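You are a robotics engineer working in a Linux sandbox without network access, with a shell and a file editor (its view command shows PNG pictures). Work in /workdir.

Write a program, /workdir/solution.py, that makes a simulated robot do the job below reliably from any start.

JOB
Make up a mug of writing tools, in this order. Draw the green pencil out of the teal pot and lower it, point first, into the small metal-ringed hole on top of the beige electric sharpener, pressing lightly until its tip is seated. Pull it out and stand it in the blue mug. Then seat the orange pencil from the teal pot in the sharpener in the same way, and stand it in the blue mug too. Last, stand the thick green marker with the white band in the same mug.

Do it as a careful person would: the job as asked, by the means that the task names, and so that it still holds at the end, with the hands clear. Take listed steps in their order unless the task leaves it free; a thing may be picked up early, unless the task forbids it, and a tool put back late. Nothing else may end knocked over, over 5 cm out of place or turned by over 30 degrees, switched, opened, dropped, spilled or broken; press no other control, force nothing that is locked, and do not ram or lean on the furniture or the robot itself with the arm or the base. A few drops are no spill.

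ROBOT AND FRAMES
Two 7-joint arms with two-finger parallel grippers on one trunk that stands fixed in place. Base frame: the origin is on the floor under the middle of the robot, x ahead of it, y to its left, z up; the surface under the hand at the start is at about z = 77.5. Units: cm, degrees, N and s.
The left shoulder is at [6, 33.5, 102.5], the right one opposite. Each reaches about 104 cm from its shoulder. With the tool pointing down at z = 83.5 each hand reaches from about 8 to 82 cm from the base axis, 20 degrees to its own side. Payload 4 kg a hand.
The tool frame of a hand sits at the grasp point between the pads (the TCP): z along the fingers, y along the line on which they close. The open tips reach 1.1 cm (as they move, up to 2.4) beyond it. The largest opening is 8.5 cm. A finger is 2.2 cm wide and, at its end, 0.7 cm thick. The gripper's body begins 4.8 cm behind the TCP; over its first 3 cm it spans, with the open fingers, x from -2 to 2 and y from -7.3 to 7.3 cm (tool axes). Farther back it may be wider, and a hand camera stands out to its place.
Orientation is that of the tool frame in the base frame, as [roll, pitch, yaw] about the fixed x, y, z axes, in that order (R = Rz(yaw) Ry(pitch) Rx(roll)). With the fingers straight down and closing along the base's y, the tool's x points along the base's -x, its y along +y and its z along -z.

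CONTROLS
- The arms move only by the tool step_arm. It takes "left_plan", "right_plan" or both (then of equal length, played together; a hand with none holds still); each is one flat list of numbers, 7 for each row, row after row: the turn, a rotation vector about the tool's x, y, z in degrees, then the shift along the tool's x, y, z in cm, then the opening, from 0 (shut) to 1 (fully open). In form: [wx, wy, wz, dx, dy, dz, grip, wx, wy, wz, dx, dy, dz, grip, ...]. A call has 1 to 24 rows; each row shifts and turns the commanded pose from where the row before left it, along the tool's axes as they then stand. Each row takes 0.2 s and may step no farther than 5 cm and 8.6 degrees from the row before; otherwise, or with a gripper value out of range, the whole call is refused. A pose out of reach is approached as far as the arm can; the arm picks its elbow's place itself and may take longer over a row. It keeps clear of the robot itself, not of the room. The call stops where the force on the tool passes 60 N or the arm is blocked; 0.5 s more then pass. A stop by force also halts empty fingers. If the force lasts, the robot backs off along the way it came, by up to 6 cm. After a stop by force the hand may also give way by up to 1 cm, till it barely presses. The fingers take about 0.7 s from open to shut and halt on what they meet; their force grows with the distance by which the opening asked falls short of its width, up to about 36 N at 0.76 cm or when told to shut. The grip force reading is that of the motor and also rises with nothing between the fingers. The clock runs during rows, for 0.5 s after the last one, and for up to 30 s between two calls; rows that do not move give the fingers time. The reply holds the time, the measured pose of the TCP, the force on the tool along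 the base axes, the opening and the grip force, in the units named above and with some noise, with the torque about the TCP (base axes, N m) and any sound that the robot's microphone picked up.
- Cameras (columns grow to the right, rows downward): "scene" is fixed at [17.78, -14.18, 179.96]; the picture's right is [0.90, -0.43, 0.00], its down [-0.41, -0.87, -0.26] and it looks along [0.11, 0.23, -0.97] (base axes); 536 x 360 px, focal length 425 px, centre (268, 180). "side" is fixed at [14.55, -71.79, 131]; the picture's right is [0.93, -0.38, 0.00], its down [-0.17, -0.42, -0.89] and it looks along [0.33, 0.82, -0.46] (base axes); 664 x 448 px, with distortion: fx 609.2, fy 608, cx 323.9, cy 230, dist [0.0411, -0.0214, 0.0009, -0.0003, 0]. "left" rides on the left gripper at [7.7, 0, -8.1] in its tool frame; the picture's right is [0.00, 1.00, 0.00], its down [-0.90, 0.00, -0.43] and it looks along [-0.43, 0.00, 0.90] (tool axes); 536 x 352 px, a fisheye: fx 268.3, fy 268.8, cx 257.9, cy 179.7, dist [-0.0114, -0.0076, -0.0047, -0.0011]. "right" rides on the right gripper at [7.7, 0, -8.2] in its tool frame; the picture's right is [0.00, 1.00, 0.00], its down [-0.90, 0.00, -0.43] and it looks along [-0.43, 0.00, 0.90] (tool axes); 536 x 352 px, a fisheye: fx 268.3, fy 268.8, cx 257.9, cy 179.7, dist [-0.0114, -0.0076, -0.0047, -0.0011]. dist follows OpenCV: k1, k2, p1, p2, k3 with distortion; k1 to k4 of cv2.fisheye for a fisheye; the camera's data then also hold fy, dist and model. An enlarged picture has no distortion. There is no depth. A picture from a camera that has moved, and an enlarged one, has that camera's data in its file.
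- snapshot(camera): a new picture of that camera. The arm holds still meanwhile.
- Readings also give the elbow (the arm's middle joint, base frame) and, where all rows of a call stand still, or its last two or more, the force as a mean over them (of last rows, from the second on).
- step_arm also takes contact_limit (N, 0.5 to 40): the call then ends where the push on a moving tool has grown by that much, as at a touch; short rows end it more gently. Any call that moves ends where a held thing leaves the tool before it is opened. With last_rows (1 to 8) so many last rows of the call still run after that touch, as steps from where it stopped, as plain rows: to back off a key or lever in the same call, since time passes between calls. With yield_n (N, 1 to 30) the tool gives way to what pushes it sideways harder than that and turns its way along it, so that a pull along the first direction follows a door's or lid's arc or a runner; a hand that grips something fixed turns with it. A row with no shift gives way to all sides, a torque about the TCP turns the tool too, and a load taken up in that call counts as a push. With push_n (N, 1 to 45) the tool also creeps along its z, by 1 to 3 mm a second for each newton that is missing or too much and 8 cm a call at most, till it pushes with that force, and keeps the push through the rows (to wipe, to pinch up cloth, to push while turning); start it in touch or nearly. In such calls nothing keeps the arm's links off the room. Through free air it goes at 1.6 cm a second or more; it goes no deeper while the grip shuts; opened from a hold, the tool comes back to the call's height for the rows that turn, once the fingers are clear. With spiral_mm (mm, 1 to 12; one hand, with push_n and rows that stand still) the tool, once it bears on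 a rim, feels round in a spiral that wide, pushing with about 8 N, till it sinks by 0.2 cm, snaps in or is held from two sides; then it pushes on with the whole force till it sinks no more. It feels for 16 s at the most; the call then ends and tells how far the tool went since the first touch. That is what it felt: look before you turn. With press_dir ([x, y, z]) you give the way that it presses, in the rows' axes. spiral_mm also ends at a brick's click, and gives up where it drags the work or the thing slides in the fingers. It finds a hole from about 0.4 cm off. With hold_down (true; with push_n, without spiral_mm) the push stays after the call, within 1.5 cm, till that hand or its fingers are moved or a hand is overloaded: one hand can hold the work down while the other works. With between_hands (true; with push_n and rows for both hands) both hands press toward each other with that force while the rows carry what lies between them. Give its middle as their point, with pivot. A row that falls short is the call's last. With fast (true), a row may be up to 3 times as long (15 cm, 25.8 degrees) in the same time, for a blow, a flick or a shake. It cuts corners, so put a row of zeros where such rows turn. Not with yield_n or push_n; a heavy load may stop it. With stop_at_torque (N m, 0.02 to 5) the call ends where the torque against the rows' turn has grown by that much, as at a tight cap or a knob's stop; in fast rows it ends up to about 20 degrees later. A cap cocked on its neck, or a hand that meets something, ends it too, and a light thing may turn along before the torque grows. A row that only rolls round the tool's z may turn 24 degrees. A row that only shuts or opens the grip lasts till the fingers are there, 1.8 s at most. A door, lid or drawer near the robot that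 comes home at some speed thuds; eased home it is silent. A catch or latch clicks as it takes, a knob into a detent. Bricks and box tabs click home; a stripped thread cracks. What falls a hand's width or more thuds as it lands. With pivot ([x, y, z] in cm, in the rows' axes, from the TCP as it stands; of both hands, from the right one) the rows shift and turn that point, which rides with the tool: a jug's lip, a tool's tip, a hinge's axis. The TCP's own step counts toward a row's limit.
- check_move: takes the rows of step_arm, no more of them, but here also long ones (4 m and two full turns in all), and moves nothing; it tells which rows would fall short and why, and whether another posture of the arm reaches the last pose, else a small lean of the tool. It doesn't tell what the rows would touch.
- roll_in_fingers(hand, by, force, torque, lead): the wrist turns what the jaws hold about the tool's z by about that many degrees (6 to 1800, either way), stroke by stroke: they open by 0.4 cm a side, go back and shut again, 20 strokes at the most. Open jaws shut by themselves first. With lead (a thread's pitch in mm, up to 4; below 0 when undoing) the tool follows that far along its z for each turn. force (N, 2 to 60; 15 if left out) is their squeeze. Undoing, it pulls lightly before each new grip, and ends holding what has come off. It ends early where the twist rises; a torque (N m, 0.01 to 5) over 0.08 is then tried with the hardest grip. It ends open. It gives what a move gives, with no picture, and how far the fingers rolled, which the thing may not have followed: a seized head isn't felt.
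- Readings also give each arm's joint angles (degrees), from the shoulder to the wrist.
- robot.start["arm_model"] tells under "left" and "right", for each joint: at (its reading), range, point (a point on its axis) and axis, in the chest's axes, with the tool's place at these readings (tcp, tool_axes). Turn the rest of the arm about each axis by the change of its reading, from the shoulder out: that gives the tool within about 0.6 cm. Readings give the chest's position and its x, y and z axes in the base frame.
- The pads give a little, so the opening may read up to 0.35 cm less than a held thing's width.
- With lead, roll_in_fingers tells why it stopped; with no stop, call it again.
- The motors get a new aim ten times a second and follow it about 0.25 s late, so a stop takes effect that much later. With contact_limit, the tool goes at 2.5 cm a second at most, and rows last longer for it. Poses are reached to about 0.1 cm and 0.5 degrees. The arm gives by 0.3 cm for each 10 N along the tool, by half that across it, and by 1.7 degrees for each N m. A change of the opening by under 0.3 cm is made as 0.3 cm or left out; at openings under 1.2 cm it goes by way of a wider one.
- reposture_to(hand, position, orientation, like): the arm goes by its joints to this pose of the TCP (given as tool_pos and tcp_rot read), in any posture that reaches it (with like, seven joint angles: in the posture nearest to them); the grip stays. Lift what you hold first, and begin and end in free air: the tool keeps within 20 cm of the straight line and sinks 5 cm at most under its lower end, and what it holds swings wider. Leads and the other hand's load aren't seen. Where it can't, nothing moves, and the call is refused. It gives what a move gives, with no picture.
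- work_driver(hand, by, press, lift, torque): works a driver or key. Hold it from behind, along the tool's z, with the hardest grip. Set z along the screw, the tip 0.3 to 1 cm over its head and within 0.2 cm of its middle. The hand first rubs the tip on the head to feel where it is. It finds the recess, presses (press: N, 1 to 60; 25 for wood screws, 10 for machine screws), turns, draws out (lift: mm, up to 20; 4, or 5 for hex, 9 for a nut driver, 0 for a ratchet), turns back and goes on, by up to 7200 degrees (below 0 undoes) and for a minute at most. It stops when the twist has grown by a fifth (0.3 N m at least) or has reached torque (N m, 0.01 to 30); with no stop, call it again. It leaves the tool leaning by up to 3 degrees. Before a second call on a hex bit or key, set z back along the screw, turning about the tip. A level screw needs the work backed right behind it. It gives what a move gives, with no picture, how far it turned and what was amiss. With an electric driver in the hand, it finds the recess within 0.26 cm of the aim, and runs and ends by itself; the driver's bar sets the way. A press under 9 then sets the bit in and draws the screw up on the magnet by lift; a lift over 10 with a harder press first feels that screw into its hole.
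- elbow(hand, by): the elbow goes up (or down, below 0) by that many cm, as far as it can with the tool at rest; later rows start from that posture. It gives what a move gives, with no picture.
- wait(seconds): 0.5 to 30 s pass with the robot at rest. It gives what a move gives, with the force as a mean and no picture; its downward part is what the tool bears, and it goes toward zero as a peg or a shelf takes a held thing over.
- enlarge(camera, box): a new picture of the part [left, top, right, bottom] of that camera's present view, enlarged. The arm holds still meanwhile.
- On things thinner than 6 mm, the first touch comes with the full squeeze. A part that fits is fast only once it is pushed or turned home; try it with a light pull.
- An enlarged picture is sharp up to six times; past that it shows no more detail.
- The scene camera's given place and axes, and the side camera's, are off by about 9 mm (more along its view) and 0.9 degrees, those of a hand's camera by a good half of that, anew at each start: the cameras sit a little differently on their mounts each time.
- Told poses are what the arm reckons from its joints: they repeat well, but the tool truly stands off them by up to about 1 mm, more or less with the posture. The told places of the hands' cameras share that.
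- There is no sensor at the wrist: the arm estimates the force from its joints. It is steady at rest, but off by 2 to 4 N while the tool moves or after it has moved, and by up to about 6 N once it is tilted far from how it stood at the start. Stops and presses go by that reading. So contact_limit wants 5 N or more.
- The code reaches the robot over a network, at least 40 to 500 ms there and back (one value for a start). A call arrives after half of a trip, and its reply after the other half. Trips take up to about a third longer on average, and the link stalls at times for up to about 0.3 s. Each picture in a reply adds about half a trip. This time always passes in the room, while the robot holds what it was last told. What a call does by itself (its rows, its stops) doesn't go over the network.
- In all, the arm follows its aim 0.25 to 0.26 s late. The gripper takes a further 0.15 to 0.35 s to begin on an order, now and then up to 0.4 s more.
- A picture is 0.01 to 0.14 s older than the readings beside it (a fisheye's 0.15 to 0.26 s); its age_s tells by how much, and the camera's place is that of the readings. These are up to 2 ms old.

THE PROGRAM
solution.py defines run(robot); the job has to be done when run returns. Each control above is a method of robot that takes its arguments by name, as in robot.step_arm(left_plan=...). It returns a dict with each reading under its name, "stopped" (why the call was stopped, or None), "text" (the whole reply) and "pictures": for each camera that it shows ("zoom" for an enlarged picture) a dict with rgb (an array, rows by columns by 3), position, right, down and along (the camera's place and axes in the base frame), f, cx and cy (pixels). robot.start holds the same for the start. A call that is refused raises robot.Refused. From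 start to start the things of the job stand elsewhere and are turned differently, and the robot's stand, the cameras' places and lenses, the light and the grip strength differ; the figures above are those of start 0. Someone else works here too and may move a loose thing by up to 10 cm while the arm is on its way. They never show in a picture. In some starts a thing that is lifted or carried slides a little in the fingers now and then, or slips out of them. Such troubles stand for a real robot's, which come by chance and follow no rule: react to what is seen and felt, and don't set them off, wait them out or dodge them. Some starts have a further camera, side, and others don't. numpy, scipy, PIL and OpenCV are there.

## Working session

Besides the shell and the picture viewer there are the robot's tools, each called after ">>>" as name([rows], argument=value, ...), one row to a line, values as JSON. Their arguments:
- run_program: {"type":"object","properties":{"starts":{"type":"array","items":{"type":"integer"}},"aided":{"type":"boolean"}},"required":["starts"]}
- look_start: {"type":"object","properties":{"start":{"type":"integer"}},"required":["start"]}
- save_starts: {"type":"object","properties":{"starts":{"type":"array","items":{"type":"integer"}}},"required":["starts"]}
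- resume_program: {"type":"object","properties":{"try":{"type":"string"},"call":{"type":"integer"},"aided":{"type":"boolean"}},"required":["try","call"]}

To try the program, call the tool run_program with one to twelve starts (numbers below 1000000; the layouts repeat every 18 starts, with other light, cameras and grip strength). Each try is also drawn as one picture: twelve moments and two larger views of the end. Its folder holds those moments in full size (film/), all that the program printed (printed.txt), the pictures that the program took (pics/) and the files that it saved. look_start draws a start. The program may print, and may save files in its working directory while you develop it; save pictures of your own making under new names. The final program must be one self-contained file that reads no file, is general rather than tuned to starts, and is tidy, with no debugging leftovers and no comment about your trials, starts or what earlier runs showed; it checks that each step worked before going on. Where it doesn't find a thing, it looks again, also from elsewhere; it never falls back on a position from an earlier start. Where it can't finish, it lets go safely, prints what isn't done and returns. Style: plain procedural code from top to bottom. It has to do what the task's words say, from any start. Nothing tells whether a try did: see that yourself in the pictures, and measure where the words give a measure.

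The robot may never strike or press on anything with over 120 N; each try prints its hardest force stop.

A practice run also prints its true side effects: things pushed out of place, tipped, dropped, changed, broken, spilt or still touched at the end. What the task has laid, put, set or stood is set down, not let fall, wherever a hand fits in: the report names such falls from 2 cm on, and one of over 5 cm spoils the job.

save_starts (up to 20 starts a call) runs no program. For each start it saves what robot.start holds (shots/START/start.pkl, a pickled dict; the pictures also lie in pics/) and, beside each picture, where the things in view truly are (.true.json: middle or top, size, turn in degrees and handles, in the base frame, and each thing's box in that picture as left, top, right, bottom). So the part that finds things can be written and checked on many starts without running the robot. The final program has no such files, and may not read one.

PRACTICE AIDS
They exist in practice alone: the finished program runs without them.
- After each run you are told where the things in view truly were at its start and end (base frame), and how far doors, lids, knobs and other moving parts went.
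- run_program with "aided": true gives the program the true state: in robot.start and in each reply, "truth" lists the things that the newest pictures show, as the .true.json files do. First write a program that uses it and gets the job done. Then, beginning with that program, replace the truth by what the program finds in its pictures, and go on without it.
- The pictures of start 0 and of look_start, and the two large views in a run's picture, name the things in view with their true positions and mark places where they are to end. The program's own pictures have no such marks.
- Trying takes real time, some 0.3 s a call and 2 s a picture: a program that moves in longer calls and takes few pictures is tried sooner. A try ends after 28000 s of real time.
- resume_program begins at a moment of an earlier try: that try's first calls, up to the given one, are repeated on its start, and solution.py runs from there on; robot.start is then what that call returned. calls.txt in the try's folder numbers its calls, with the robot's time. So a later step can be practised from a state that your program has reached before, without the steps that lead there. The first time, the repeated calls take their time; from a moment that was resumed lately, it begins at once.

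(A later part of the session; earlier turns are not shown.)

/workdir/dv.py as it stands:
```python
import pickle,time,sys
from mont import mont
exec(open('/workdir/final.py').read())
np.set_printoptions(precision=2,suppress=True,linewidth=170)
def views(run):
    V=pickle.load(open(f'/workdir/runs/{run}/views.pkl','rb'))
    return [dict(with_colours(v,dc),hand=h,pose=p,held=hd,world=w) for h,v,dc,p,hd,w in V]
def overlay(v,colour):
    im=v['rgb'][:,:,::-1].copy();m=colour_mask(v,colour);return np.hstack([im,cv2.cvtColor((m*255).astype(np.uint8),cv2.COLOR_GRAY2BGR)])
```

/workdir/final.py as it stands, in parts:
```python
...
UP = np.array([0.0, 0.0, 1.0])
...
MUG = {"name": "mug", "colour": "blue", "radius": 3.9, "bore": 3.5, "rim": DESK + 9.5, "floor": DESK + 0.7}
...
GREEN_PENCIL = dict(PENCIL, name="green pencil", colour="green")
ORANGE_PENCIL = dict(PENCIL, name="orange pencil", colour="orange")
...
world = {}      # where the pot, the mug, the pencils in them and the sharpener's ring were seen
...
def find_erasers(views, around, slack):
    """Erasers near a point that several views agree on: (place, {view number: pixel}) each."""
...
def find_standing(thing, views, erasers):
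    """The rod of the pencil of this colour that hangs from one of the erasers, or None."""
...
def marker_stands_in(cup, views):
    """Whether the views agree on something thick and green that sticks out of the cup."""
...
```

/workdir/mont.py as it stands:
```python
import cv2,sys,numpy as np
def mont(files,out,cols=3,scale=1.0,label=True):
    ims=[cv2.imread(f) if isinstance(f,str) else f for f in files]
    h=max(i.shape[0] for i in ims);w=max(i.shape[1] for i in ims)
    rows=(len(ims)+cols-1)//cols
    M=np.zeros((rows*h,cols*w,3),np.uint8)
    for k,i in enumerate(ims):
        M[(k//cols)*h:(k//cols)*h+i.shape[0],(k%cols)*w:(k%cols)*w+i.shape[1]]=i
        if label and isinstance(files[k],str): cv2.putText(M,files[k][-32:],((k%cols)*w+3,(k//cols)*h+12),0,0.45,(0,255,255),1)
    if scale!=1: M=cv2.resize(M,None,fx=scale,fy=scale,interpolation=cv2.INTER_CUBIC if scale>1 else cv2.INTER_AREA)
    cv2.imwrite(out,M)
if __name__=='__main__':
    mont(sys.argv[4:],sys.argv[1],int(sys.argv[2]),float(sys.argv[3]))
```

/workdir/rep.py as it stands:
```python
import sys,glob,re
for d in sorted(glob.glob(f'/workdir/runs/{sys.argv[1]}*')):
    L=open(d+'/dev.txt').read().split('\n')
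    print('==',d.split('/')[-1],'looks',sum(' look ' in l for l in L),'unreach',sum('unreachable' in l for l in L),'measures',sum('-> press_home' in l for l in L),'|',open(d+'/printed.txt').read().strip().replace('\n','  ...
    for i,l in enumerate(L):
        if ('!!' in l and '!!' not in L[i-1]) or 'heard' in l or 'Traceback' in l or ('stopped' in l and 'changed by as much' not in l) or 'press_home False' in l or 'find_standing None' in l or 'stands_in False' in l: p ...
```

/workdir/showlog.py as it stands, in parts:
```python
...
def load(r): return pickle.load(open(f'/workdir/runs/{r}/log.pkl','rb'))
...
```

>>> run_program(starts=[5012,5015,5016,5018,5020,5021])

```text
start 5012: the program ran to its end; ended at 407 s after 296 calls; force stops 0; side effects: none; picture: runs/008_start5012/film.png
truly, at the start (base frame, cm): pencil middle [38.7, -7.0, 86.7], turned -36.0 degrees; mug blue top [30.8, 26.5, 78.2], turned 154.0 degrees; pencil middle [38.7, -3.0, 86.7], turned 36.0 degrees; marker middle [34.0, -15.5, 78.2], turned 180.0 degrees; pencil middle [35.0, -8.2, 86.7], turned -108.0 degrees; store receipt middle [50.5, 20.5, 77.5], turned -88.0 degrees; pencil middle [32.6, -5.0, 86.7], turned 180.0 degrees; seal embosser lever middle [69.1, 12.0, 83.8], turned to -0.0 degrees (shut 0.0, open 11.0); hole punch lever middle [68.3, 27.0, 83.3], turned to -0.0 degrees (shut 0.0, open 11.0); pencil middle [35.0, -1.8, 86.7], turned 108.0 degrees; index card middle [50.5, 6.5, 77.5], turned -90.0 degrees; teal pencil pot middle [36.0, -5.0, 82.5], turned 180.0 degrees; expense card middle [50.5, 35.0, 77.5], turned -93.0 degrees; time card middle [50.5, -22.5, 77.5], turned -87.0 degrees; seal embosser middle [68.3, 12.0, 82.5], turned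 -90.0 degrees; mug middle [29.2, 27.3, 82.2], turned 154.0 degrees
truly, at the end (base frame, cm): pencil middle [27.6, 26.6, 86.9], turned -37.0 degrees; mug blue top [30.8, 26.5, 78.2], turned 154.0 degrees; pencil middle [30.2, 23.4, 86.9], turned 69.0 degrees; marker middle [33.0, 27.0, 84.7], turned 102.0 degrees; pencil middle [35.0, -8.2, 86.7], turned -108.0 degrees; out tray middle [34.0, 74.0, 79.0], turned 0.0 degrees; time card middle [50.5, -22.5, 77.5], turned -87.0 degrees; thick envelope middle [53.0, 69.0, 77.8], turned -94.0 degrees; pencil middle [32.7, -5.0, 86.7], turned 180.0 degrees; pencil middle [46.8, -43.0, 77.8], turned 2.0 degrees; pencil middle [50.2, -43.0, 77.8], turned 178.0 degrees; adding machine clear key middle [63.4, -37.3, 80.2], slid to -0.0 (shut 0.0, open 0.3); pen middle [53.2, -43.0, 77.9], turned 0.0 degrees; pencil middle [35.0, -1.8, 86.7], turned 108.0 degrees; adding machine zero key middle [63.4, -40.4, 80.2], slid to -0.0 (shut 0.0, open 0.3); adding machine one key middle [66.4, -37.4, 80.9], slid to -0.0 (shut 0.0, open 0.3)
truly, parts that move: seal embosser lever turns from 0 (shut) to 11 (open) degrees: -0 at the start, -0 to -0 on the way, -0 at the end; hole punch lever turns from 0 (shut) to 11 (open) degrees: -0 at the start, -0 to -0 on the way, -0 at the end; adding machine clear key slides from 0 (shut) to 3 (open) mm: -0 at the start, -0 to -0 on the way, -0 at the end; adding machine one key slides from 0 (shut) to 3 (open) mm: -0 at the start, -0 to -0 on the way, -0 at the end; adding machine zero key slides from 0 (shut) to 3 (open) mm: -0 at the start, -0 to -0 on the way, -0 at the end; adding machine four key slides from 0 (shut) to 3 (open) mm: -0 at the start, -0 to -0 on the way, -0 at the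 end; adding machine seven key slides from 0 (shut) to 3 (open) mm: -0 at the start, -0 to -0 on the way, -0 at the end
All three stand in the mug.

start 5015: the program ran to its end; ended at 405 s after 291 calls; force stops 0; side effects: none; picture: runs/008_start5015/film.png
truly, at the start (base frame, cm): pencil middle [43.7, -7.0, 86.7], turned -36.0 degrees; pencil sharpener hole top [75.0, -3.0, 82.5], turned -90.0 degrees; mug blue top [34.6, 19.7, 78.2], turned -1.0 degrees; pencil middle [43.7, -3.0, 86.7], turned 36.0 degrees; marker middle [39.0, -15.5, 78.2], turned 180.0 degrees; pencil middle [40.0, -8.2, 86.7], turned -108.0 degrees; pencil middle [37.6, -5.0, 86.7], turned 180.0 degrees; pencil middle [40.0, -1.8, 86.7], turned 108.0 degrees; teal pencil pot middle [41.0, -5.0, 82.5], turned 180.0 degrees; mug middle [36.4, 19.7, 82.2], turned -1.0 degrees; time card middle [55.5, -22.5, 77.5], turned -87.0 degrees; gift certificate middle [55.5, -8.0, 77.5], turned -92.0 degrees; store receipt middle [55.5, 20.5, 77.5], turned -88.0 degrees; pencil middle [51.8, -43.0, 77.8], turned 2.0 degrees; index card middle [55.5, 6.5, 77.5], turned -90.0 degrees; pencil middle [55.2, -43.0, 77.8], turned 178.0 degrees
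truly, at the end (base frame, cm): pencil middle [31.5, 20.3, 86.9], turned -44.0 degrees; pencil sharpener hole top [75.0, -3.0, 82.5], turned -90.0 degrees; mug blue top [34.6, 19.7, 78.2], turned -1.0 degrees; pencil middle [33.6, 16.7, 86.9], turned 63.0 degrees; marker middle [36.8, 20.5, 84.7], turned 119.0 degrees; pencil middle [40.0, -8.2, 86.7], turned -109.0 degrees; pencil middle [37.8, -4.9, 86.7], turned 179.0 degrees; out tray middle [39.0, 74.0, 79.0], turned 0.0 degrees; pencil middle [40.2, -1.8, 86.7], turned 107.0 degrees; time card middle [55.5, -22.5, 77.5], turned -87.0 degrees; pencil middle [51.8, -43.0, 77.8], turned 2.0 degrees; thick envelope middle [58.0, 69.0, 77.8], turned -94.0 degrees; pencil middle [55.2, -43.0, 77.8], turned 178.0 degrees; pen middle [58.2, -43.0, 77.9], turned 0.0 degrees; teal pencil pot middle [41.1, -5.0, 82.5], turned 179.0 degrees
truly, parts that move: seal embosser lever turns from 0 (shut) to 11 (open) degrees: -0 at the start, -0 to -0 on the way, -0 at the end; adding machine four key slides from 0 (shut) to 3 (open) mm: -0 at the start, -0 to -0 on the way, -0 at the end; hole punch lever turns from 0 (shut) to 11 (open) degrees: -0 at the start, -0 to -0 on the way, -0 at the end; adding machine clear key slides from 0 (shut) to 3 (open) mm: -0 at the start, -0 to -0 on the way, -0 at the end
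All three stand in the mug.

start 5016: the program ran to its end; ended at 365 s after 293 calls; force stops 0; side effects: none; picture: runs/008_start5016/film.png
truly, at the start (base frame, cm): pencil middle [38.7, -7.0, 86.7], turned -36.0 degrees; pencil sharpener hole top [70.0, -3.0, 82.5], turned -90.0 degrees; mug blue top [26.2, 23.0, 78.2], turned -99.0 degrees; pencil middle [38.7, -3.0, 86.7], turned 36.0 degrees; marker middle [34.0, -15.5, 78.2], turned 180.0 degrees; store receipt middle [50.5, 20.5, 77.5], turned -88.0 degrees; time card middle [50.5, -22.5, 77.5], turned -87.0 degrees; pencil middle [35.0, -8.2, 86.7], turned -108.0 degrees; hole punch lever middle [68.4, 27.0, 83.3], turned to -0.0 degrees (shut 0.0, open 11.0); seal embosser lever middle [69.1, 12.0, 83.8], turned to -0.0 degrees (shut 0.0, open 11.0); index card middle [50.5, 6.5, 77.5], turned -90.0 degrees; expense card middle [50.5, 35.0, 77.5], turned -93.0 degrees; pencil middle [32.6, -5.0, 86.7], turned 180.0 degrees; adding machine clear key middle [63.4, -37.4, 80.2], slid to -0.0 (shut 0.0, open 0.3); gift certificate middle [50.5, -8.0, 77.5], turned -92.0 degrees; pencil middle [35.0, -1.8, 86.7], turned 108.0 degrees
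truly, at the end (base frame, cm): pencil middle [23.0, 22.9, 86.9], turned -39.0 degrees; pencil sharpener hole top [70.0, -3.0, 82.5], turned -90.0 degrees; mug blue top [26.2, 23.0, 78.2], turned -99.0 degrees; pencil middle [25.0, 20.2, 86.9], turned 59.0 degrees; marker middle [28.3, 22.6, 84.7], turned 132.0 degrees; pencil middle [35.0, -8.2, 86.7], turned -108.0 degrees; out tray middle [34.0, 74.0, 79.0], turned 0.0 degrees; time card middle [50.5, -22.5, 77.5], turned -87.0 degrees; pencil middle [32.7, -5.0, 86.7], turned 180.0 degrees; thick envelope middle [53.0, 69.0, 77.8], turned -94.0 degrees; pencil middle [46.8, -43.0, 77.8], turned 2.0 degrees; pencil middle [50.2, -43.0, 77.8], turned 178.0 degrees; adding machine clear key middle [63.4, -37.4, 80.2], slid to -0.0 (shut 0.0, open 0.3); pen middle [53.2, -43.0, 77.9], turned 0.0 degrees; pencil middle [35.0, -1.8, 86.7], turned 108.0 degrees; adding machine zero key middle [63.4, -40.5, 80.2], slid to -0.0 (shut 0.0, open 0.3)
truly, parts that move: hole punch lever turns from 0 (shut) to 11 (open) degrees: -0 at the start, -0 to -0 on the way, -0 at the end; seal embosser lever turns from 0 (shut) to 11 (open) degrees: -0 at the start, -0 to -0 on the way, -0 at the end; adding machine clear key slides from 0 (shut) to 3 (open) mm: -0 at the start, -0 to -0 on the way, -0 at the end; adding machine one key slides from 0 (shut) to 3 (open) mm: -0 at the start, -0 to -0 on the way, -0 at the end; adding machine zero key slides from 0 (shut) to 3 (open) mm: -0 at the start, -0 to -0 on the way, -0 at the end; adding machine two key slides from 0 (shut) to 3 (open) mm: -0 at the start, -0 to -0 on the way, -0 at the end; adding machine four key slides from 0 (shut) to 3 (open) mm: -0 at the start, -0 to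 -0 on the way, -0 at the end; adding machine seven key slides from 0 (shut) to 3 (open) mm: -0 at the start, -0 to -0 on the way, -0 at the end
All three stand in the mug.

start 5018: the program ran to its end; ended at 350 s after 285 calls; force stops 0; side effects: none; picture: runs/008_start5018/film.png
truly, at the start (base frame, cm): pencil middle [38.7, -2.0, 86.7], turned -36.0 degrees; pencil sharpener hole top [70.0, 2.0, 82.5], turned -90.0 degrees; mug blue top [28.2, 14.7, 78.2], turned 140.0 degrees; pencil middle [38.7, 2.0, 86.7], turned 36.0 degrees; marker middle [34.0, -10.5, 78.2], turned 180.0 degrees; pencil middle [35.0, 3.2, 86.7], turned 108.0 degrees; pencil middle [35.0, -3.2, 86.7], turned -108.0 degrees; mug middle [26.8, 15.8, 82.2], turned 140.0 degrees; pencil middle [32.6, 0.0, 86.7], turned 180.0 degrees; store receipt middle [50.5, 25.5, 77.5], turned -88.0 degrees; index card middle [50.5, 11.5, 77.5], turned -90.0 degrees; time card middle [50.5, -17.5, 77.5], turned -87.0 degrees; teal pencil pot middle [36.0, 0.0, 82.5], turned 180.0 degrees; expense card middle [50.5, 40.0, 77.5], turned -93.0 degrees; gift certificate middle [50.5, -3.0, 77.5], turned -92.0 degrees; seal embosser lever middle [69.1, 17.0, 83.8], turned to -0.0 degrees (shut 0.0, open 11.0)
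truly, at the end (base frame, cm): pencil middle [25.5, 13.2, 86.9], turned -73.0 degrees; pencil sharpener hole top [70.0, 2.0, 82.5], turned -90.0 degrees; mug blue top [28.2, 14.7, 78.2], turned 140.0 degrees; pencil middle [28.6, 11.6, 86.9], turned 92.0 degrees; marker middle [29.9, 16.2, 84.7], turned 125.0 degrees; pencil middle [46.8, -38.0, 77.8], turned 2.0 degrees; pencil middle [50.2, -38.0, 77.8], turned 178.0 degrees; pen middle [53.2, -38.0, 77.9], turned 0.0 degrees; adding machine clear key middle [63.4, -32.4, 80.2], slid to -0.0 (shut 0.0, open 0.3); pencil middle [35.1, -3.2, 86.7], turned -107.0 degrees; thick envelope middle [53.0, 74.0, 77.8], turned -94.0 degrees; adding machine zero key middle [63.4, -35.5, 80.2], slid to -0.0 (shut 0.0, open 0.3); out tray middle [34.0, 79.0, 79.0], turned 0.0 degrees; time card middle [50.5, -17.5, 77.5], turned -87.0 degrees; adding machine one key middle [66.4, -32.4, 80.9], slid to -0.0 (shut 0.0, open 0.3); fuel receipt middle [51.0, 54.0, 77.5], turned -86.0 degrees
truly, parts that move: seal embosser lever turns from 0 (shut) to 11 (open) degrees: -0 at the start, -0 to -0 on the way, -0 at the end; adding machine clear key slides from 0 (shut) to 3 (open) mm: -0 at the start, -0 to -0 on the way, -0 at the end; adding machine one key slides from 0 (shut) to 3 (open) mm: -0 at the start, -0 to -0 on the way, -0 at the end; adding machine zero key slides from 0 (shut) to 3 (open) mm: -0 at the start, -0 to -0 on the way, -0 at the end; adding machine four key slides from 0 (shut) to 3 (open) mm: -0 at the start, -0 to -0 on the way, -0 at the end; adding machine seven key slides from 0 (shut) to 3 (open) mm: -0 at the start, -0 to -0 on the way, -0 at the end; adding machine five key slides from 0 (shut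) to 3 (open) mm: -0 at the start, -0 to -0 on the way, -0 at the end; adding machine two key slides from 0 (shut) to 3 (open) mm: -0 at the start, -0 to -0 on the way, -0 at the end
All three stand in the mug.

start 5020: the program ran to its end; ended at 392 s after 312 calls; force stops 0; side effects: none; picture: runs/008_start5020/film.png
truly, at the start (base frame, cm): pencil middle [38.7, -12.0, 86.7], turned -36.0 degrees; pencil sharpener hole top [70.0, -8.0, 82.5], turned -90.0 degrees; mug blue top [27.4, 27.6, 78.2], turned 161.0 degrees; pencil middle [38.7, -8.0, 86.7], turned 36.0 degrees; marker middle [34.0, -20.5, 78.2], turned 180.0 degrees; pencil middle [35.0, -6.8, 86.7], turned 108.0 degrees; store receipt middle [50.5, 15.5, 77.5], turned -88.0 degrees; index card middle [50.5, 1.5, 77.5], turned -90.0 degrees; pencil middle [32.6, -10.0, 86.7], turned 180.0 degrees; pencil middle [34.9, -13.2, 86.7], turned -108.0 degrees; teal pencil pot middle [36.0, -10.0, 82.5], turned 180.0 degrees; seal embosser lever middle [69.1, 7.0, 83.8], turned to -0.0 degrees (shut 0.0, open 11.0); time card middle [50.5, -27.5, 77.5], turned -87.0 degrees; hole punch lever middle [68.4, 22.0, 83.3], turned to -0.0 degrees (shut 0.0, open 11.0); expense card middle [50.5, 30.0, 77.5], turned -93.0 degrees; gift certificate middle [50.5, -13.0, 77.5], turned -92.0 degrees
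truly, at the end (base frame, cm): pencil middle [24.3, 27.4, 86.9], turned -17.0 degrees; pencil sharpener hole top [70.0, -8.0, 82.5], turned -90.0 degrees; mug blue top [27.4, 27.6, 78.2], turned 161.0 degrees; pencil middle [26.8, 24.6, 86.9], turned 71.0 degrees; marker middle [29.5, 28.6, 84.7], turned 105.0 degrees; pencil middle [35.0, -13.2, 86.7], turned -109.0 degrees; pencil middle [32.7, -10.0, 86.7], turned 179.0 degrees; pencil middle [35.1, -6.8, 86.7], turned 107.0 degrees; out tray middle [34.0, 69.0, 79.0], turned 0.0 degrees; time card middle [50.5, -27.5, 77.5], turned -87.0 degrees; thick envelope middle [53.0, 64.0, 77.8], turned -94.0 degrees; teal pencil pot middle [36.1, -10.1, 82.5], turned 179.0 degrees; adding machine clear key middle [63.4, -42.4, 80.2], slid to -0.0 (shut 0.0, open 0.3); pencil middle [46.8, -48.0, 77.8], turned 2.0 degrees; gift certificate middle [50.5, -13.0, 77.5], turned -92.0 degrees; pencil middle [50.2, -48.0, 77.8], turned 178.0 degrees
truly, parts that move: seal embosser lever turns from 0 (shut) to 11 (open) degrees: -0 at the start, -0 to -0 on the way, -0 at the end; hole punch lever turns from 0 (shut) to 11 (open) degrees: -0 at the start, -0 to -0 on the way, -0 at the end; adding machine clear key slides from 0 (shut) to 3 (open) mm: -0 at the start, -0 to -0 on the way, -0 at the end; adding machine one key slides from 0 (shut) to 3 (open) mm: -0 at the start, -0 to -0 on the way, -0 at the end; adding machine zero key slides from 0 (shut) to 3 (open) mm: -0 at the start, -0 to -0 on the way, -0 at the end; adding machine seven key slides from 0 (shut) to 3 (open) mm: -0 at the start, -0 to -0 on the way, -0 at the end; adding machine four key slides from 0 (shut) to 3 (open) mm: -0 at the start, -0 to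 -0 on the way, -0 at the end; stapler lever turns from 0 (shut) to 11 (open) degrees: -0 at the start, -0 to -0 on the way, -0 at the end
All three stand in the mug.

start 5021: the program ran to its end; ended at 506 s after 360 calls; force stops 0; side effects: none; picture: runs/008_start5021/film.png
truly, at the start (base frame, cm): pencil middle [38.7, -7.0, 86.7], turned -36.0 degrees; mug blue top [30.2, 21.6, 78.2], turned 119.0 degrees; pencil middle [38.7, -3.0, 86.7], turned 36.0 degrees; marker middle [34.0, -15.5, 78.2], turned 180.0 degrees; pencil middle [35.0, -8.2, 86.7], turned -108.0 degrees; pencil middle [35.0, -1.8, 86.7], turned 108.0 degrees; pencil middle [32.6, -5.0, 86.7], turned 180.0 degrees; mug middle [29.4, 23.2, 82.2], turned 119.0 degrees; store receipt middle [50.5, 20.5, 77.5], turned -88.0 degrees; index card middle [50.5, 6.5, 77.5], turned -90.0 degrees; teal pencil pot middle [36.0, -5.0, 82.5], turned 180.0 degrees; seal embosser lever middle [69.1, 12.0, 83.8], turned to -0.0 degrees (shut 0.0, open 11.0); time card middle [50.5, -22.5, 77.5], turned -87.0 degrees; gift certificate middle [50.5, -8.0, 77.5], turned -92.0 degrees; hole punch lever middle [68.4, 27.0, 83.3], turned to -0.0 degrees (shut 0.0, open 11.0); expense card middle [50.5, 35.0, 77.5], turned -93.0 degrees
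truly, at the end (base frame, cm): pencil middle [27.1, 21.9, 86.9], turned -137.0 degrees; mug blue top [30.2, 21.6, 78.2], turned 119.0 degrees; pencil middle [29.2, 18.6, 86.9], turned 68.0 degrees; marker middle [32.2, 22.7, 84.7], turned 112.0 degrees; pencil middle [35.1, -8.2, 86.7], turned -108.0 degrees; out tray middle [34.0, 74.0, 79.0], turned 0.0 degrees; time card middle [50.5, -22.5, 77.5], turned -87.0 degrees; thick envelope middle [53.0, 69.0, 77.8], turned -94.0 degrees; pencil middle [32.7, -5.0, 86.7], turned -180.0 degrees; pencil middle [46.8, -43.0, 77.8], turned 2.0 degrees; pencil middle [50.2, -43.0, 77.8], turned 178.0 degrees; adding machine clear key middle [63.4, -37.4, 80.2], slid to -0.0 (shut 0.0, open 0.3); pen middle [53.2, -43.0, 77.9], turned 0.0 degrees; pencil middle [35.0, -1.8, 86.7], turned 108.0 degrees; adding machine zero key middle [63.4, -40.5, 80.2], slid to -0.0 (shut 0.0, open 0.3); adding machine one key middle [66.4, -37.4, 80.9], slid to -0.0 (shut 0.0, open 0.3)
truly, parts that move: seal embosser lever turns from 0 (shut) to 11 (open) degrees: -0 at the start, -0 to -0 on the way, -0 at the end; hole punch lever turns from 0 (shut) to 11 (open) degrees: -0 at the start, -0 to -0 on the way, -0 at the end; adding machine clear key slides from 0 (shut) to 3 (open) mm: -0 at the start, -0 to -0 on the way, -0 at the end; adding machine four key slides from 0 (shut) to 3 (open) mm: -0 at the start, -0 to -0 on the way, -0 at the end; adding machine one key slides from 0 (shut) to 3 (open) mm: -0 at the start, -0 to -0 on the way, -0 at the end; adding machine seven key slides from 0 (shut) to 3 (open) mm: -0 at the start, -0 to -0 on the way, -0 at the end; adding machine zero key slides from 0 (shut) to 3 (open) mm: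 -0 at the start, -0 to -0 on the way, -0 at the end
green pencil: stopped in row 11 (right hand): the held thing left the tool; the commanded pose is now the measured one
All three stand in the mug.
```

```bash
cd /workdir && python3 rep.py 008; n=$(grep -n "left the tool" runs/008_start5021/dev.txt | head -1 | cut -d: -f1); sed -n "$((n-14)),$((n+110))p" runs/008_start5021/dev.txt | cut -c1-190
```

```text
== 008_start5012 looks 61 unreach 0 measures 2 | All three stand in the mug.
== 008_start5015 looks 59 unreach 0 measures 2 | All three stand in the mug.
== 008_start5016 looks 61 unreach 0 measures 2 | All three stand in the mug.
== 008_start5018 looks 59 unreach 0 measures 2 | All three stand in the mug.
== 008_start5020 looks 63 unreach 0 measures 2 | All three stand in the mug.
== 008_start5021 looks 73 unreach 0 measures 2 | green pencil: stopped in row 11 (right hand): the held thing left the tool; the commanded pose is now the measured one / All three stand in the mug.
   139 mv r 20 [ 49.87   8.32 112.81] az89 t24 [  39   29   12   58  -27   81 -110] w 0.0 t 171.4 stopped in row 11 (right hand): the held thing left the tool; the commanded pose is now the measured one heard: thud
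   140 !! stand_in Setback('stopped in row 11 (right hand): the held thing left the tool; the commanded pose is now the measured one')
   155 -> find_standing None
   169 -> find_standing None
       mv r 3 [69.93 -3.13 97.26] az61 t32 [  33   45   36   67  -58   63 -106] w 0.76 t 150.2 
       -> upward_force 5.00
       -> upward_force 4.99
     -> press_home True
     mv r 9 [ 69.92  -3.09 103.92] az61 t32 [  33   43   40   60  -56   71 -113] w 0.72 t 156.4 
     measure_at_ring
       look 24 right
       look 25 left
       -> find_ring [[69.91 -3.08 87.6 ] 0.61]
       -> find_ring [[69.65 -2.91 87.6 ] 0.79]
        grip [ 7.78  0.01 12.37] [-30.51   0.32 -48.5 ] tip-ring [-0.08  0.05  1.61] ring [69.91 -3.08 87.6 ]
   mv l 22 [ 42.4   65.92 118.46] az-40 t0 [-56  30 -33  45  17 109 163] w 8.51 t 166.1 
   stand_in mug
     ## elbow [  24   40   18   60  -40   64 -119] [31.2, -22.5, 134.49] [69.91, -3.08, 103.86] t 168.2 None
     mv r 20 [ 49.87   8.32 112.81] az89 t24 [  39   29   12   58  -27   81 -110] w 0.0 t 171.4 stopped in row 11 (right hand): the held thing left the tool; the commanded pose is now the me
     !! stand_in Setback('stopped in row 11 (right hand): the held thing left the tool; the commanded pose is now the measured one')
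   locate green pencil [pot mug] [51.13  6.43 98.37]
     inspect pot 0
       mv r 11 [ 30.79 -13.6  105.14] az58 t22 [  43  -13   12  121   -9   53 -148] w 0.0 t 174.7 
       mv r 2 [ 30.78 -13.62 105.12] az58 t22 [  43  -13   12  121   -9   53 -148] w 8.48 t 176.8 
       look 26 right
       -> find_cup [[35.77 -5.26 87.5 ] 1.30]
       mv r 6 [ 37.56 -12.92 106.4 ] az102 t14 [ 41   7  23  98 -17  75 -92] w 8.48 t 180.8 
       look 27 right
       -> find_cup [[35.77 -5.4  87.5 ] 1.25]
       mv r 6 [ 43.95 -11.01 105.1 ] az145 t22 [ 29  27  19  75 -24  95 -44] w 8.48 t 184.8 
       look 28 right
       -> find_cup [[35.95 -5.26 87.5 ] 1.10]
     -> inspect [[view view view] [[31.22 -5.13 95.11] [34.52 -9.65 95.13] [39.86 -2.23 95.11] [34.58 -0.51 95.07]]]
        pencils [35.83 -5.3  87.5 ] [array([-4.6,  0.2,  7.9]), array([-1.3, -4.3,  7.9]), array([4. , 3.1, 7.9]), array([-1.2,  4.8,  7.9])]
     -> find_standing None
     inspect mug 0
       mv r 10 [ 28.59  11.96 104.49] az81 t22 [  80   14   27   96  -20   53 -143] w 8.48 t 189.8 
       look 29 right
       -> find_cup [[30.2  21.72 87.  ] 0.94]
       ## elbow [  79   14   27   96  -20   53 -143] [8.51, -22.9, 143.32] [28.64, 11.93, 104.51] t 192.7 None
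       mv r 6 [ 34.08  14.8  105.89] az121 t14 [  62   30   19   66  -23   82 -103] w 8.48 t 195.0 
       look 30 right
       -> find_cup [[30.13 21.65 87.  ] 0.90]
       mv r 6 [ 39.21  18.04 104.63] az160 t22 [ 48  53   8  28 -27 108 -71] w 8.48 t 198.9 
       look 31 right
       -> find_cup [[30.06 21.58 87.  ] 1.07]
     -> inspect [[view view view] []]
        pencils [30.13 21.65 87.  ] []
     -> find_standing None
     mv r 11 [ 49.7   -3.04 110.54] az81 t0 [  49   32   32   55  -17   97 -122] w 8.48 t 203.9 
     look 32 right
     -> find_lying [[46.13  7.43 77.88] [-0.97  0.26  0.  ]]
     ## elbow [  42   31   16   54   -8   96 -127] [22.7, -18.73, 138.39] [49.75, -2.96, 110.55] t 208.0 None
     mv r 5 [ 46.76   5.16 100.42] az-73 t10 [  54   40   13   57    1   88 -118] w 8.48 t 210.1 
     look 33 right
     -> find_lying [[46.13  7.43 77.88] [-0.95  0.31  0.  ]]
   -> locate [None [[54.5   4.71 77.88] [-0.95  0.31  0.  ]]]
   take_lying green pencil [[54.5   4.71 77.88] [-0.95  0.31  0.  ]]
     mv r 2 [ 46.73   5.14 100.39] az-74 t10 [  53   40   13   57    1   88 -118] w 3.4 t 214.3 
     mv r 14 [42.69  8.53 86.05] az-18 t45 [  82   46   17   94   45   50 -121] w 3.4 t 218.3 
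     look 34 right
     -> find_lying [[46.13  7.43 77.88] [-0.95  0.31  0.  ]]
     mv r 11 [42.68  8.56 81.13] az-19 t45 [  83   52   18   94   46   46 -126] w 3.4 t 223.4 
     mv r 6 [42.67  8.58 80.04] az-19 t45 [  83   54   18   94   46   45 -126] w 3.4 t 225.4 
     close_on green pencil [[54.5   4.71 77.88] [-0.95  0.31  0.  ]] [1.00 7.00]
       mv r 2 [42.66  8.57 80.06] az-18 t45 [  83   54   18   94   47   44 -127] w 0.79 t 227.1 
       look 35 right
       -> seen_aside [0.18 view [[53.02  5.34 77.88] [47.95  6.87 77.88]]]
     mv r 4 [41.23  9.07 81.62] az-18 t45 [  84   52   18   94   46   47 -126] w 0.79 t 230.4 
   mv l 1 [ 42.02  65.93 118.51] az-40 t0 [-57  30 -33  45  16 108 163] w 8.51 t 231.6 
   stand_in mug
     mv r 17 [ 28.39  20.36 111.15] az135 t38 [ 44  32  -9  62 -33  83 -84] w 0.79 t 236.4 
     look 36 right
     -> seen_aside [0.13 view [[ 28.3   21.54 100.14] [ 27.51  21.61 105.38]]]
     -> grip_is_unchanged True
     mv r 7 [ 28.42  20.5  102.1 ] az135 t38 [ 43  35 -10  74 -34  70 -75] w 0.79 t 242.7 
     look 37 right
     -> find_cup [[30.03 21.62 87.  ] 0.85]
     -> cup_shift [-0.09 -0.02  0.  ]
     mv r 1 [ 28.33  20.42 102.03] az135 t38 [ 43  35 -10  74 -34  70 -75] w 0.79 t 245.4 
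     mv r 21 [28.29 20.58 91.79] az135 t38 [ 42  42 -11  83 -36  58 -66] w 0.79 t 250.3 
     mv r 8 [28.33 20.51 90.94] az135 t38 [ 42  43 -11  84 -37  57 -65] w 0.79 t 252.8 
     look 38 right
     -> find_cup [[29.94 21.67 87.  ] 0.74]
     -> cup_shift [-0.09  0.05  0.  ]
     mv r 2 [28.29 20.54 90.92] az135 t38 [ 41  43 -12  84 -37  57 -64] w 2.32 t 256.4 
     mv r 10 [28.53 19.13 99.79] az135 t37 [ 42  35 -10  79 -34  67 -72] w 2.32 t 259.2 
   locate green pencil [mug] [29.94 21.67 87.  ]
     inspect mug 0
       mv r 10 [ 28.51  11.97 104.63] az81 t22 [  66   13   10   96  -15   51 -148] w 2.32 t 262.3 
       mv r 2 [ 28.48  12.03 104.69] az81 t22 [  66   13   10   96  -14   51 -148] w 8.51 t 264.4 
       look 39 right
       -> find_cup [[30.16 21.64 87.  ] 0.90]
       mv r 6 [ 33.9   14.96 105.78] az122 t14 [  54   30    3   65  -15   80 -109] w 8.51 t 268.3 
       look 40 right
       -> find_cup [[30.09 21.71 87.  ] 0.87]
       mv r 6 [ 39.07  18.25 104.67] az160 t22 [ 46  53  -6  27 -16 107 -74] w 8.51 t 272.3 
       look 41 right
       -> find_cup [[30.09 21.5  87.  ] 1.05]
     -> inspect [[view view view] [[25.65 21.9  95.33]]]
        pencils [30.11 21.62 87.  ] [array([-4.5,  0.3,  8.6])]
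     -> find_standing [[28.41 21.67 78.26] [-0.16  0.01  0.99]]
   -> locate [mug [[28.41 21.67 78.26] [-0.16  0.01  0.99]]]
 -> bring_to_mug True
 bring_to_mug orange pencil {'marker', 'green pencil'}
   locate orange pencil [pot] [35.83 -5.3  87.5 ]
     inspect pot 0
       mv r 14 [ 30.64 -13.6  105.07] az59 t22 [  39  -13   10  121  -11   53 -146] w 8.51 t 278.1 
       look 42 right
       -> find_cup [[35.73 -5.33 87.5 ] 1.29]
       mv r 6 [ 37.44 -12.93 106.43] az101 t14 [ 37   6  19  98 -17  74 -93] w 8.51 t 282.1 
       look 43 right
       -> find_cup [[35.8 -5.4 87.5] 1.25]
       mv r 6 [ 43.78 -10.87 105.07] az146 t22 [ 28  27  16  75 -23  94 -46] w 8.51 t 286.1 
       look 44 right
       -> find_cup [[35.8  -5.26 87.5 ] 1.11]
     -> inspect [[view view view] [[39.86 -2.24 95.12] [31.22 -5.13 95.13] [34.52 -9.66 95.15] [34.57 -0.52 95.08]]]
        pencils [35.78 -5.33 87.5 ] [array([4.1, 3.1, 7.9]), array([-4.6,  0.2,  7.9]), array([-1.3, -4.3,  7.9]), array([-1.2,  4.8,  7.9])]
     -> find_standing [[37.46 -4.   78.08] [0.14 0.1  0.99]]
   -> locate [pot [[37.46 -4.   78.08] [0.14 0.1  0.99]]]
   draw_out orange pencil [[37.46 -4.   78.08] [0.14 0.1  0.99]]
     mv r 2 [ 43.81 -10.85 105.11] az146 t22 [ 28  27  16  75 -23  94 -46] w 3.6 t 289.8 
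     mv r 9 [ 40.57  -4.37 100.06] az109 t28 [ 37  20  22  99 -38  69 -89] w 3.56 t 292.9 
     look 45 right
     -> seen_aside [0.01 view [[38.84 -2.97 87.93] [39.62 -2.38 93.65]]]
     mv r 16 [39.56 -2.54 92.63] az108 t27 [ 38  25  19 106 -44  57 -83] w 3.6 t 298.6 
     close_on orange pencil [[37.46 -4.   78.08] [0.14 0.1  0.99]] [9.00 13.50]
       mv r 2 [39.57 -2.5  92.67] az108 t27 [ 38  25  19 106 -44  57 -83] w 0.68 t 300.4 
       look 46 right
```

View /workdir/runs/008_start5021/film.png

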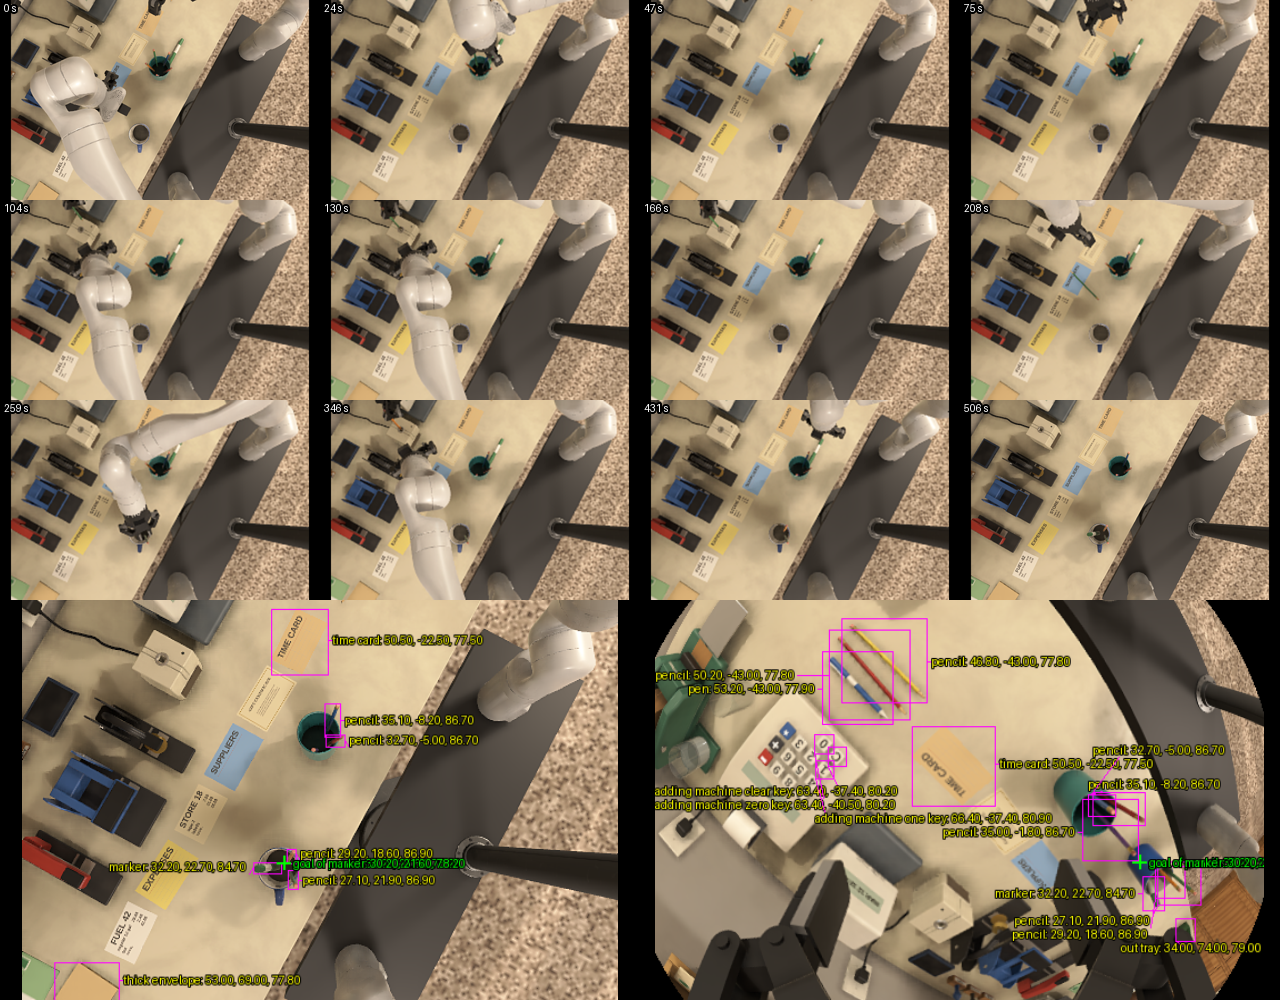

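```bash
cd /workdir && cp -r src src_v1 && grep -n -A14 "take_lying marker" runs/008_start5015/dev.txt | cut -c1-170; python3 - <<'E'
import pickle,glob
import numpy as np
s=pickle.load(open(sorted(glob.glob('/workdir/shots/*/start.pkl'))[0],'rb'))
print(np.array(s['arm_model']['right']['range']))
E
cat > t7.py <<'E'
from dv import *
import glob
for d in sorted(glob.glob('runs/00[5-8]*')):
    run=d.split('/')[-1]
    V=views(run)[-3:]
    world.update(V[-1]['world']); c=world['mug']
    er=[p for p,_ in find_erasers(V,c+7.5*UP,0.25)]
    out=[]
    for t in (GREEN_PENCIL,ORANGE_PENCIL):
        r=find_standing(t,V,er); out.append(None if r is None else np.round(r[0]-c,1))
    print(run,len(er),out,marker_stands_in(MUG,V))
E
python3 t7.py
```

```text
287:   take_lying marker [[39.   -8.66 78.25] [-0. -1.  0.]]
288-     mv r 2 [ 38.98 -17.68 100.4 ] az-91 t10 [  52   14   25  100    3   72 -119] w 4.07 t 334.8 
289-     mv r 31 [ 39.06 -21.03  85.99] az90 t45 [ -6  35  15 126 -61  61 161] w 4.07 t 342.7 
290-     look 51 right
291-     -> find_lying [[ 39.1  -15.06  78.25] [-0. -1.  0.]]
292-     mv r 10 [ 39.16 -21.03  81.11] az90 t45 [ -8  42  12 126 -67  57 170] w 4.07 t 347.1 
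293-     mv r 6 [ 39.17 -21.    80.1 ] az90 t45 [ -8  44  12 126 -68  56 171] w 4.07 t 349.0 
294-     close_on marker [[39.1  -8.56 78.25] [-0. -1.  0.]] [1.00 7.00]
295-       mv r 2 [ 39.17 -20.99  80.1 ] az90 t45 [ -8  44  12 127 -68  56 171] w 1.6 t 350.7 
296-       look 52 right
297-       -> seen_aside [0.15 view [[39.02 -9.56 78.25] [ 39.05 -14.66  78.25]]]
298-     mv r 4 [ 39.12 -22.53  81.61] az90 t45 [-10  42  13 126 -64  58 169] w 1.6 t 353.8 
299-   mv l 1 [ 42.06  65.94 118.52] az-156 t0 [-53  29 -24  45  12 108 165] w 8.51 t 355.6 
300-   stand_in mug
301-     mv r 27 [ 38.67  19.   110.73] az143 t51 [ 42  51  22  38 -66 110 -86] w 1.56 t 363.1 
[[-175.  175.]
 [-126.  126.]
 [-175.  175.]
 [   2.  145.]
 [-175.  175.]
 [-117.  117.]
 [-175.  175.]]
005_start5 3 [array([ 0.8,  0.5, -8.9]), array([ 0.1, -1.4, -8.8])] True
006_start13 1 [array([-1.4,  0.4, -8.7]), None] False
006_start15 3 [array([ 0.7,  1.4, -8.7]), array([-1.1,  0.1, -8.7])] True
006_start2 2 [array([-1.8,  0.1, -8.8]), array([-0.3, -1.6, -8.8])] True
006_start3 2 [array([ 0.9,  1. , -8.8]), array([ 1.5, -0.8, -8.7])] True
006_start6 1 [array([-1.4,  0.1, -8.9]), None] False
006_start9 2 [array([-1.2,  0.6, -8.7]), array([-1.1, -1.2, -8.7])] True
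007_start1014 2 [array([-1.8,  1.6, -9. ]), array([-0.6, -1.1, -9. ])] True
007_start2029 2 [array([-1.3, -0.2, -8.6]), array([ 0.7, -1.7, -8.7])] True
007_start3026 2 [array([-1.4,  0.2, -8.9]), array([-0.5, -0.9, -8.7])] True
007_start4042 2 [array([-1.4,  0.1, -8.8]), array([-0.2, -1.7, -8.8])] True
008_start5012 2 [array([-0.9, -0.3, -8.7]), array([-0. , -1.6, -8.7])] True
008_start5015 2 [array([-1. ,  0.1, -8.7]), array([-0.2, -1.5, -8.7])] True
008_start5016 2 [array([-1.2, -0.4, -8.8]), array([-0.7, -1.5, -8.8])] True
008_start5018 2 [array([-1.2, -0.5, -8.8]), array([ 0.1, -1.1, -8.7])] True
008_start5020 2 [array([-1.2, -0. , -8.8]), array([-0.2, -1.1, -8.7])] True
008_start5021 2 [array([-1.1, -0.2, -8.7]), array([-0.3, -1.5, -8.7])] True
```

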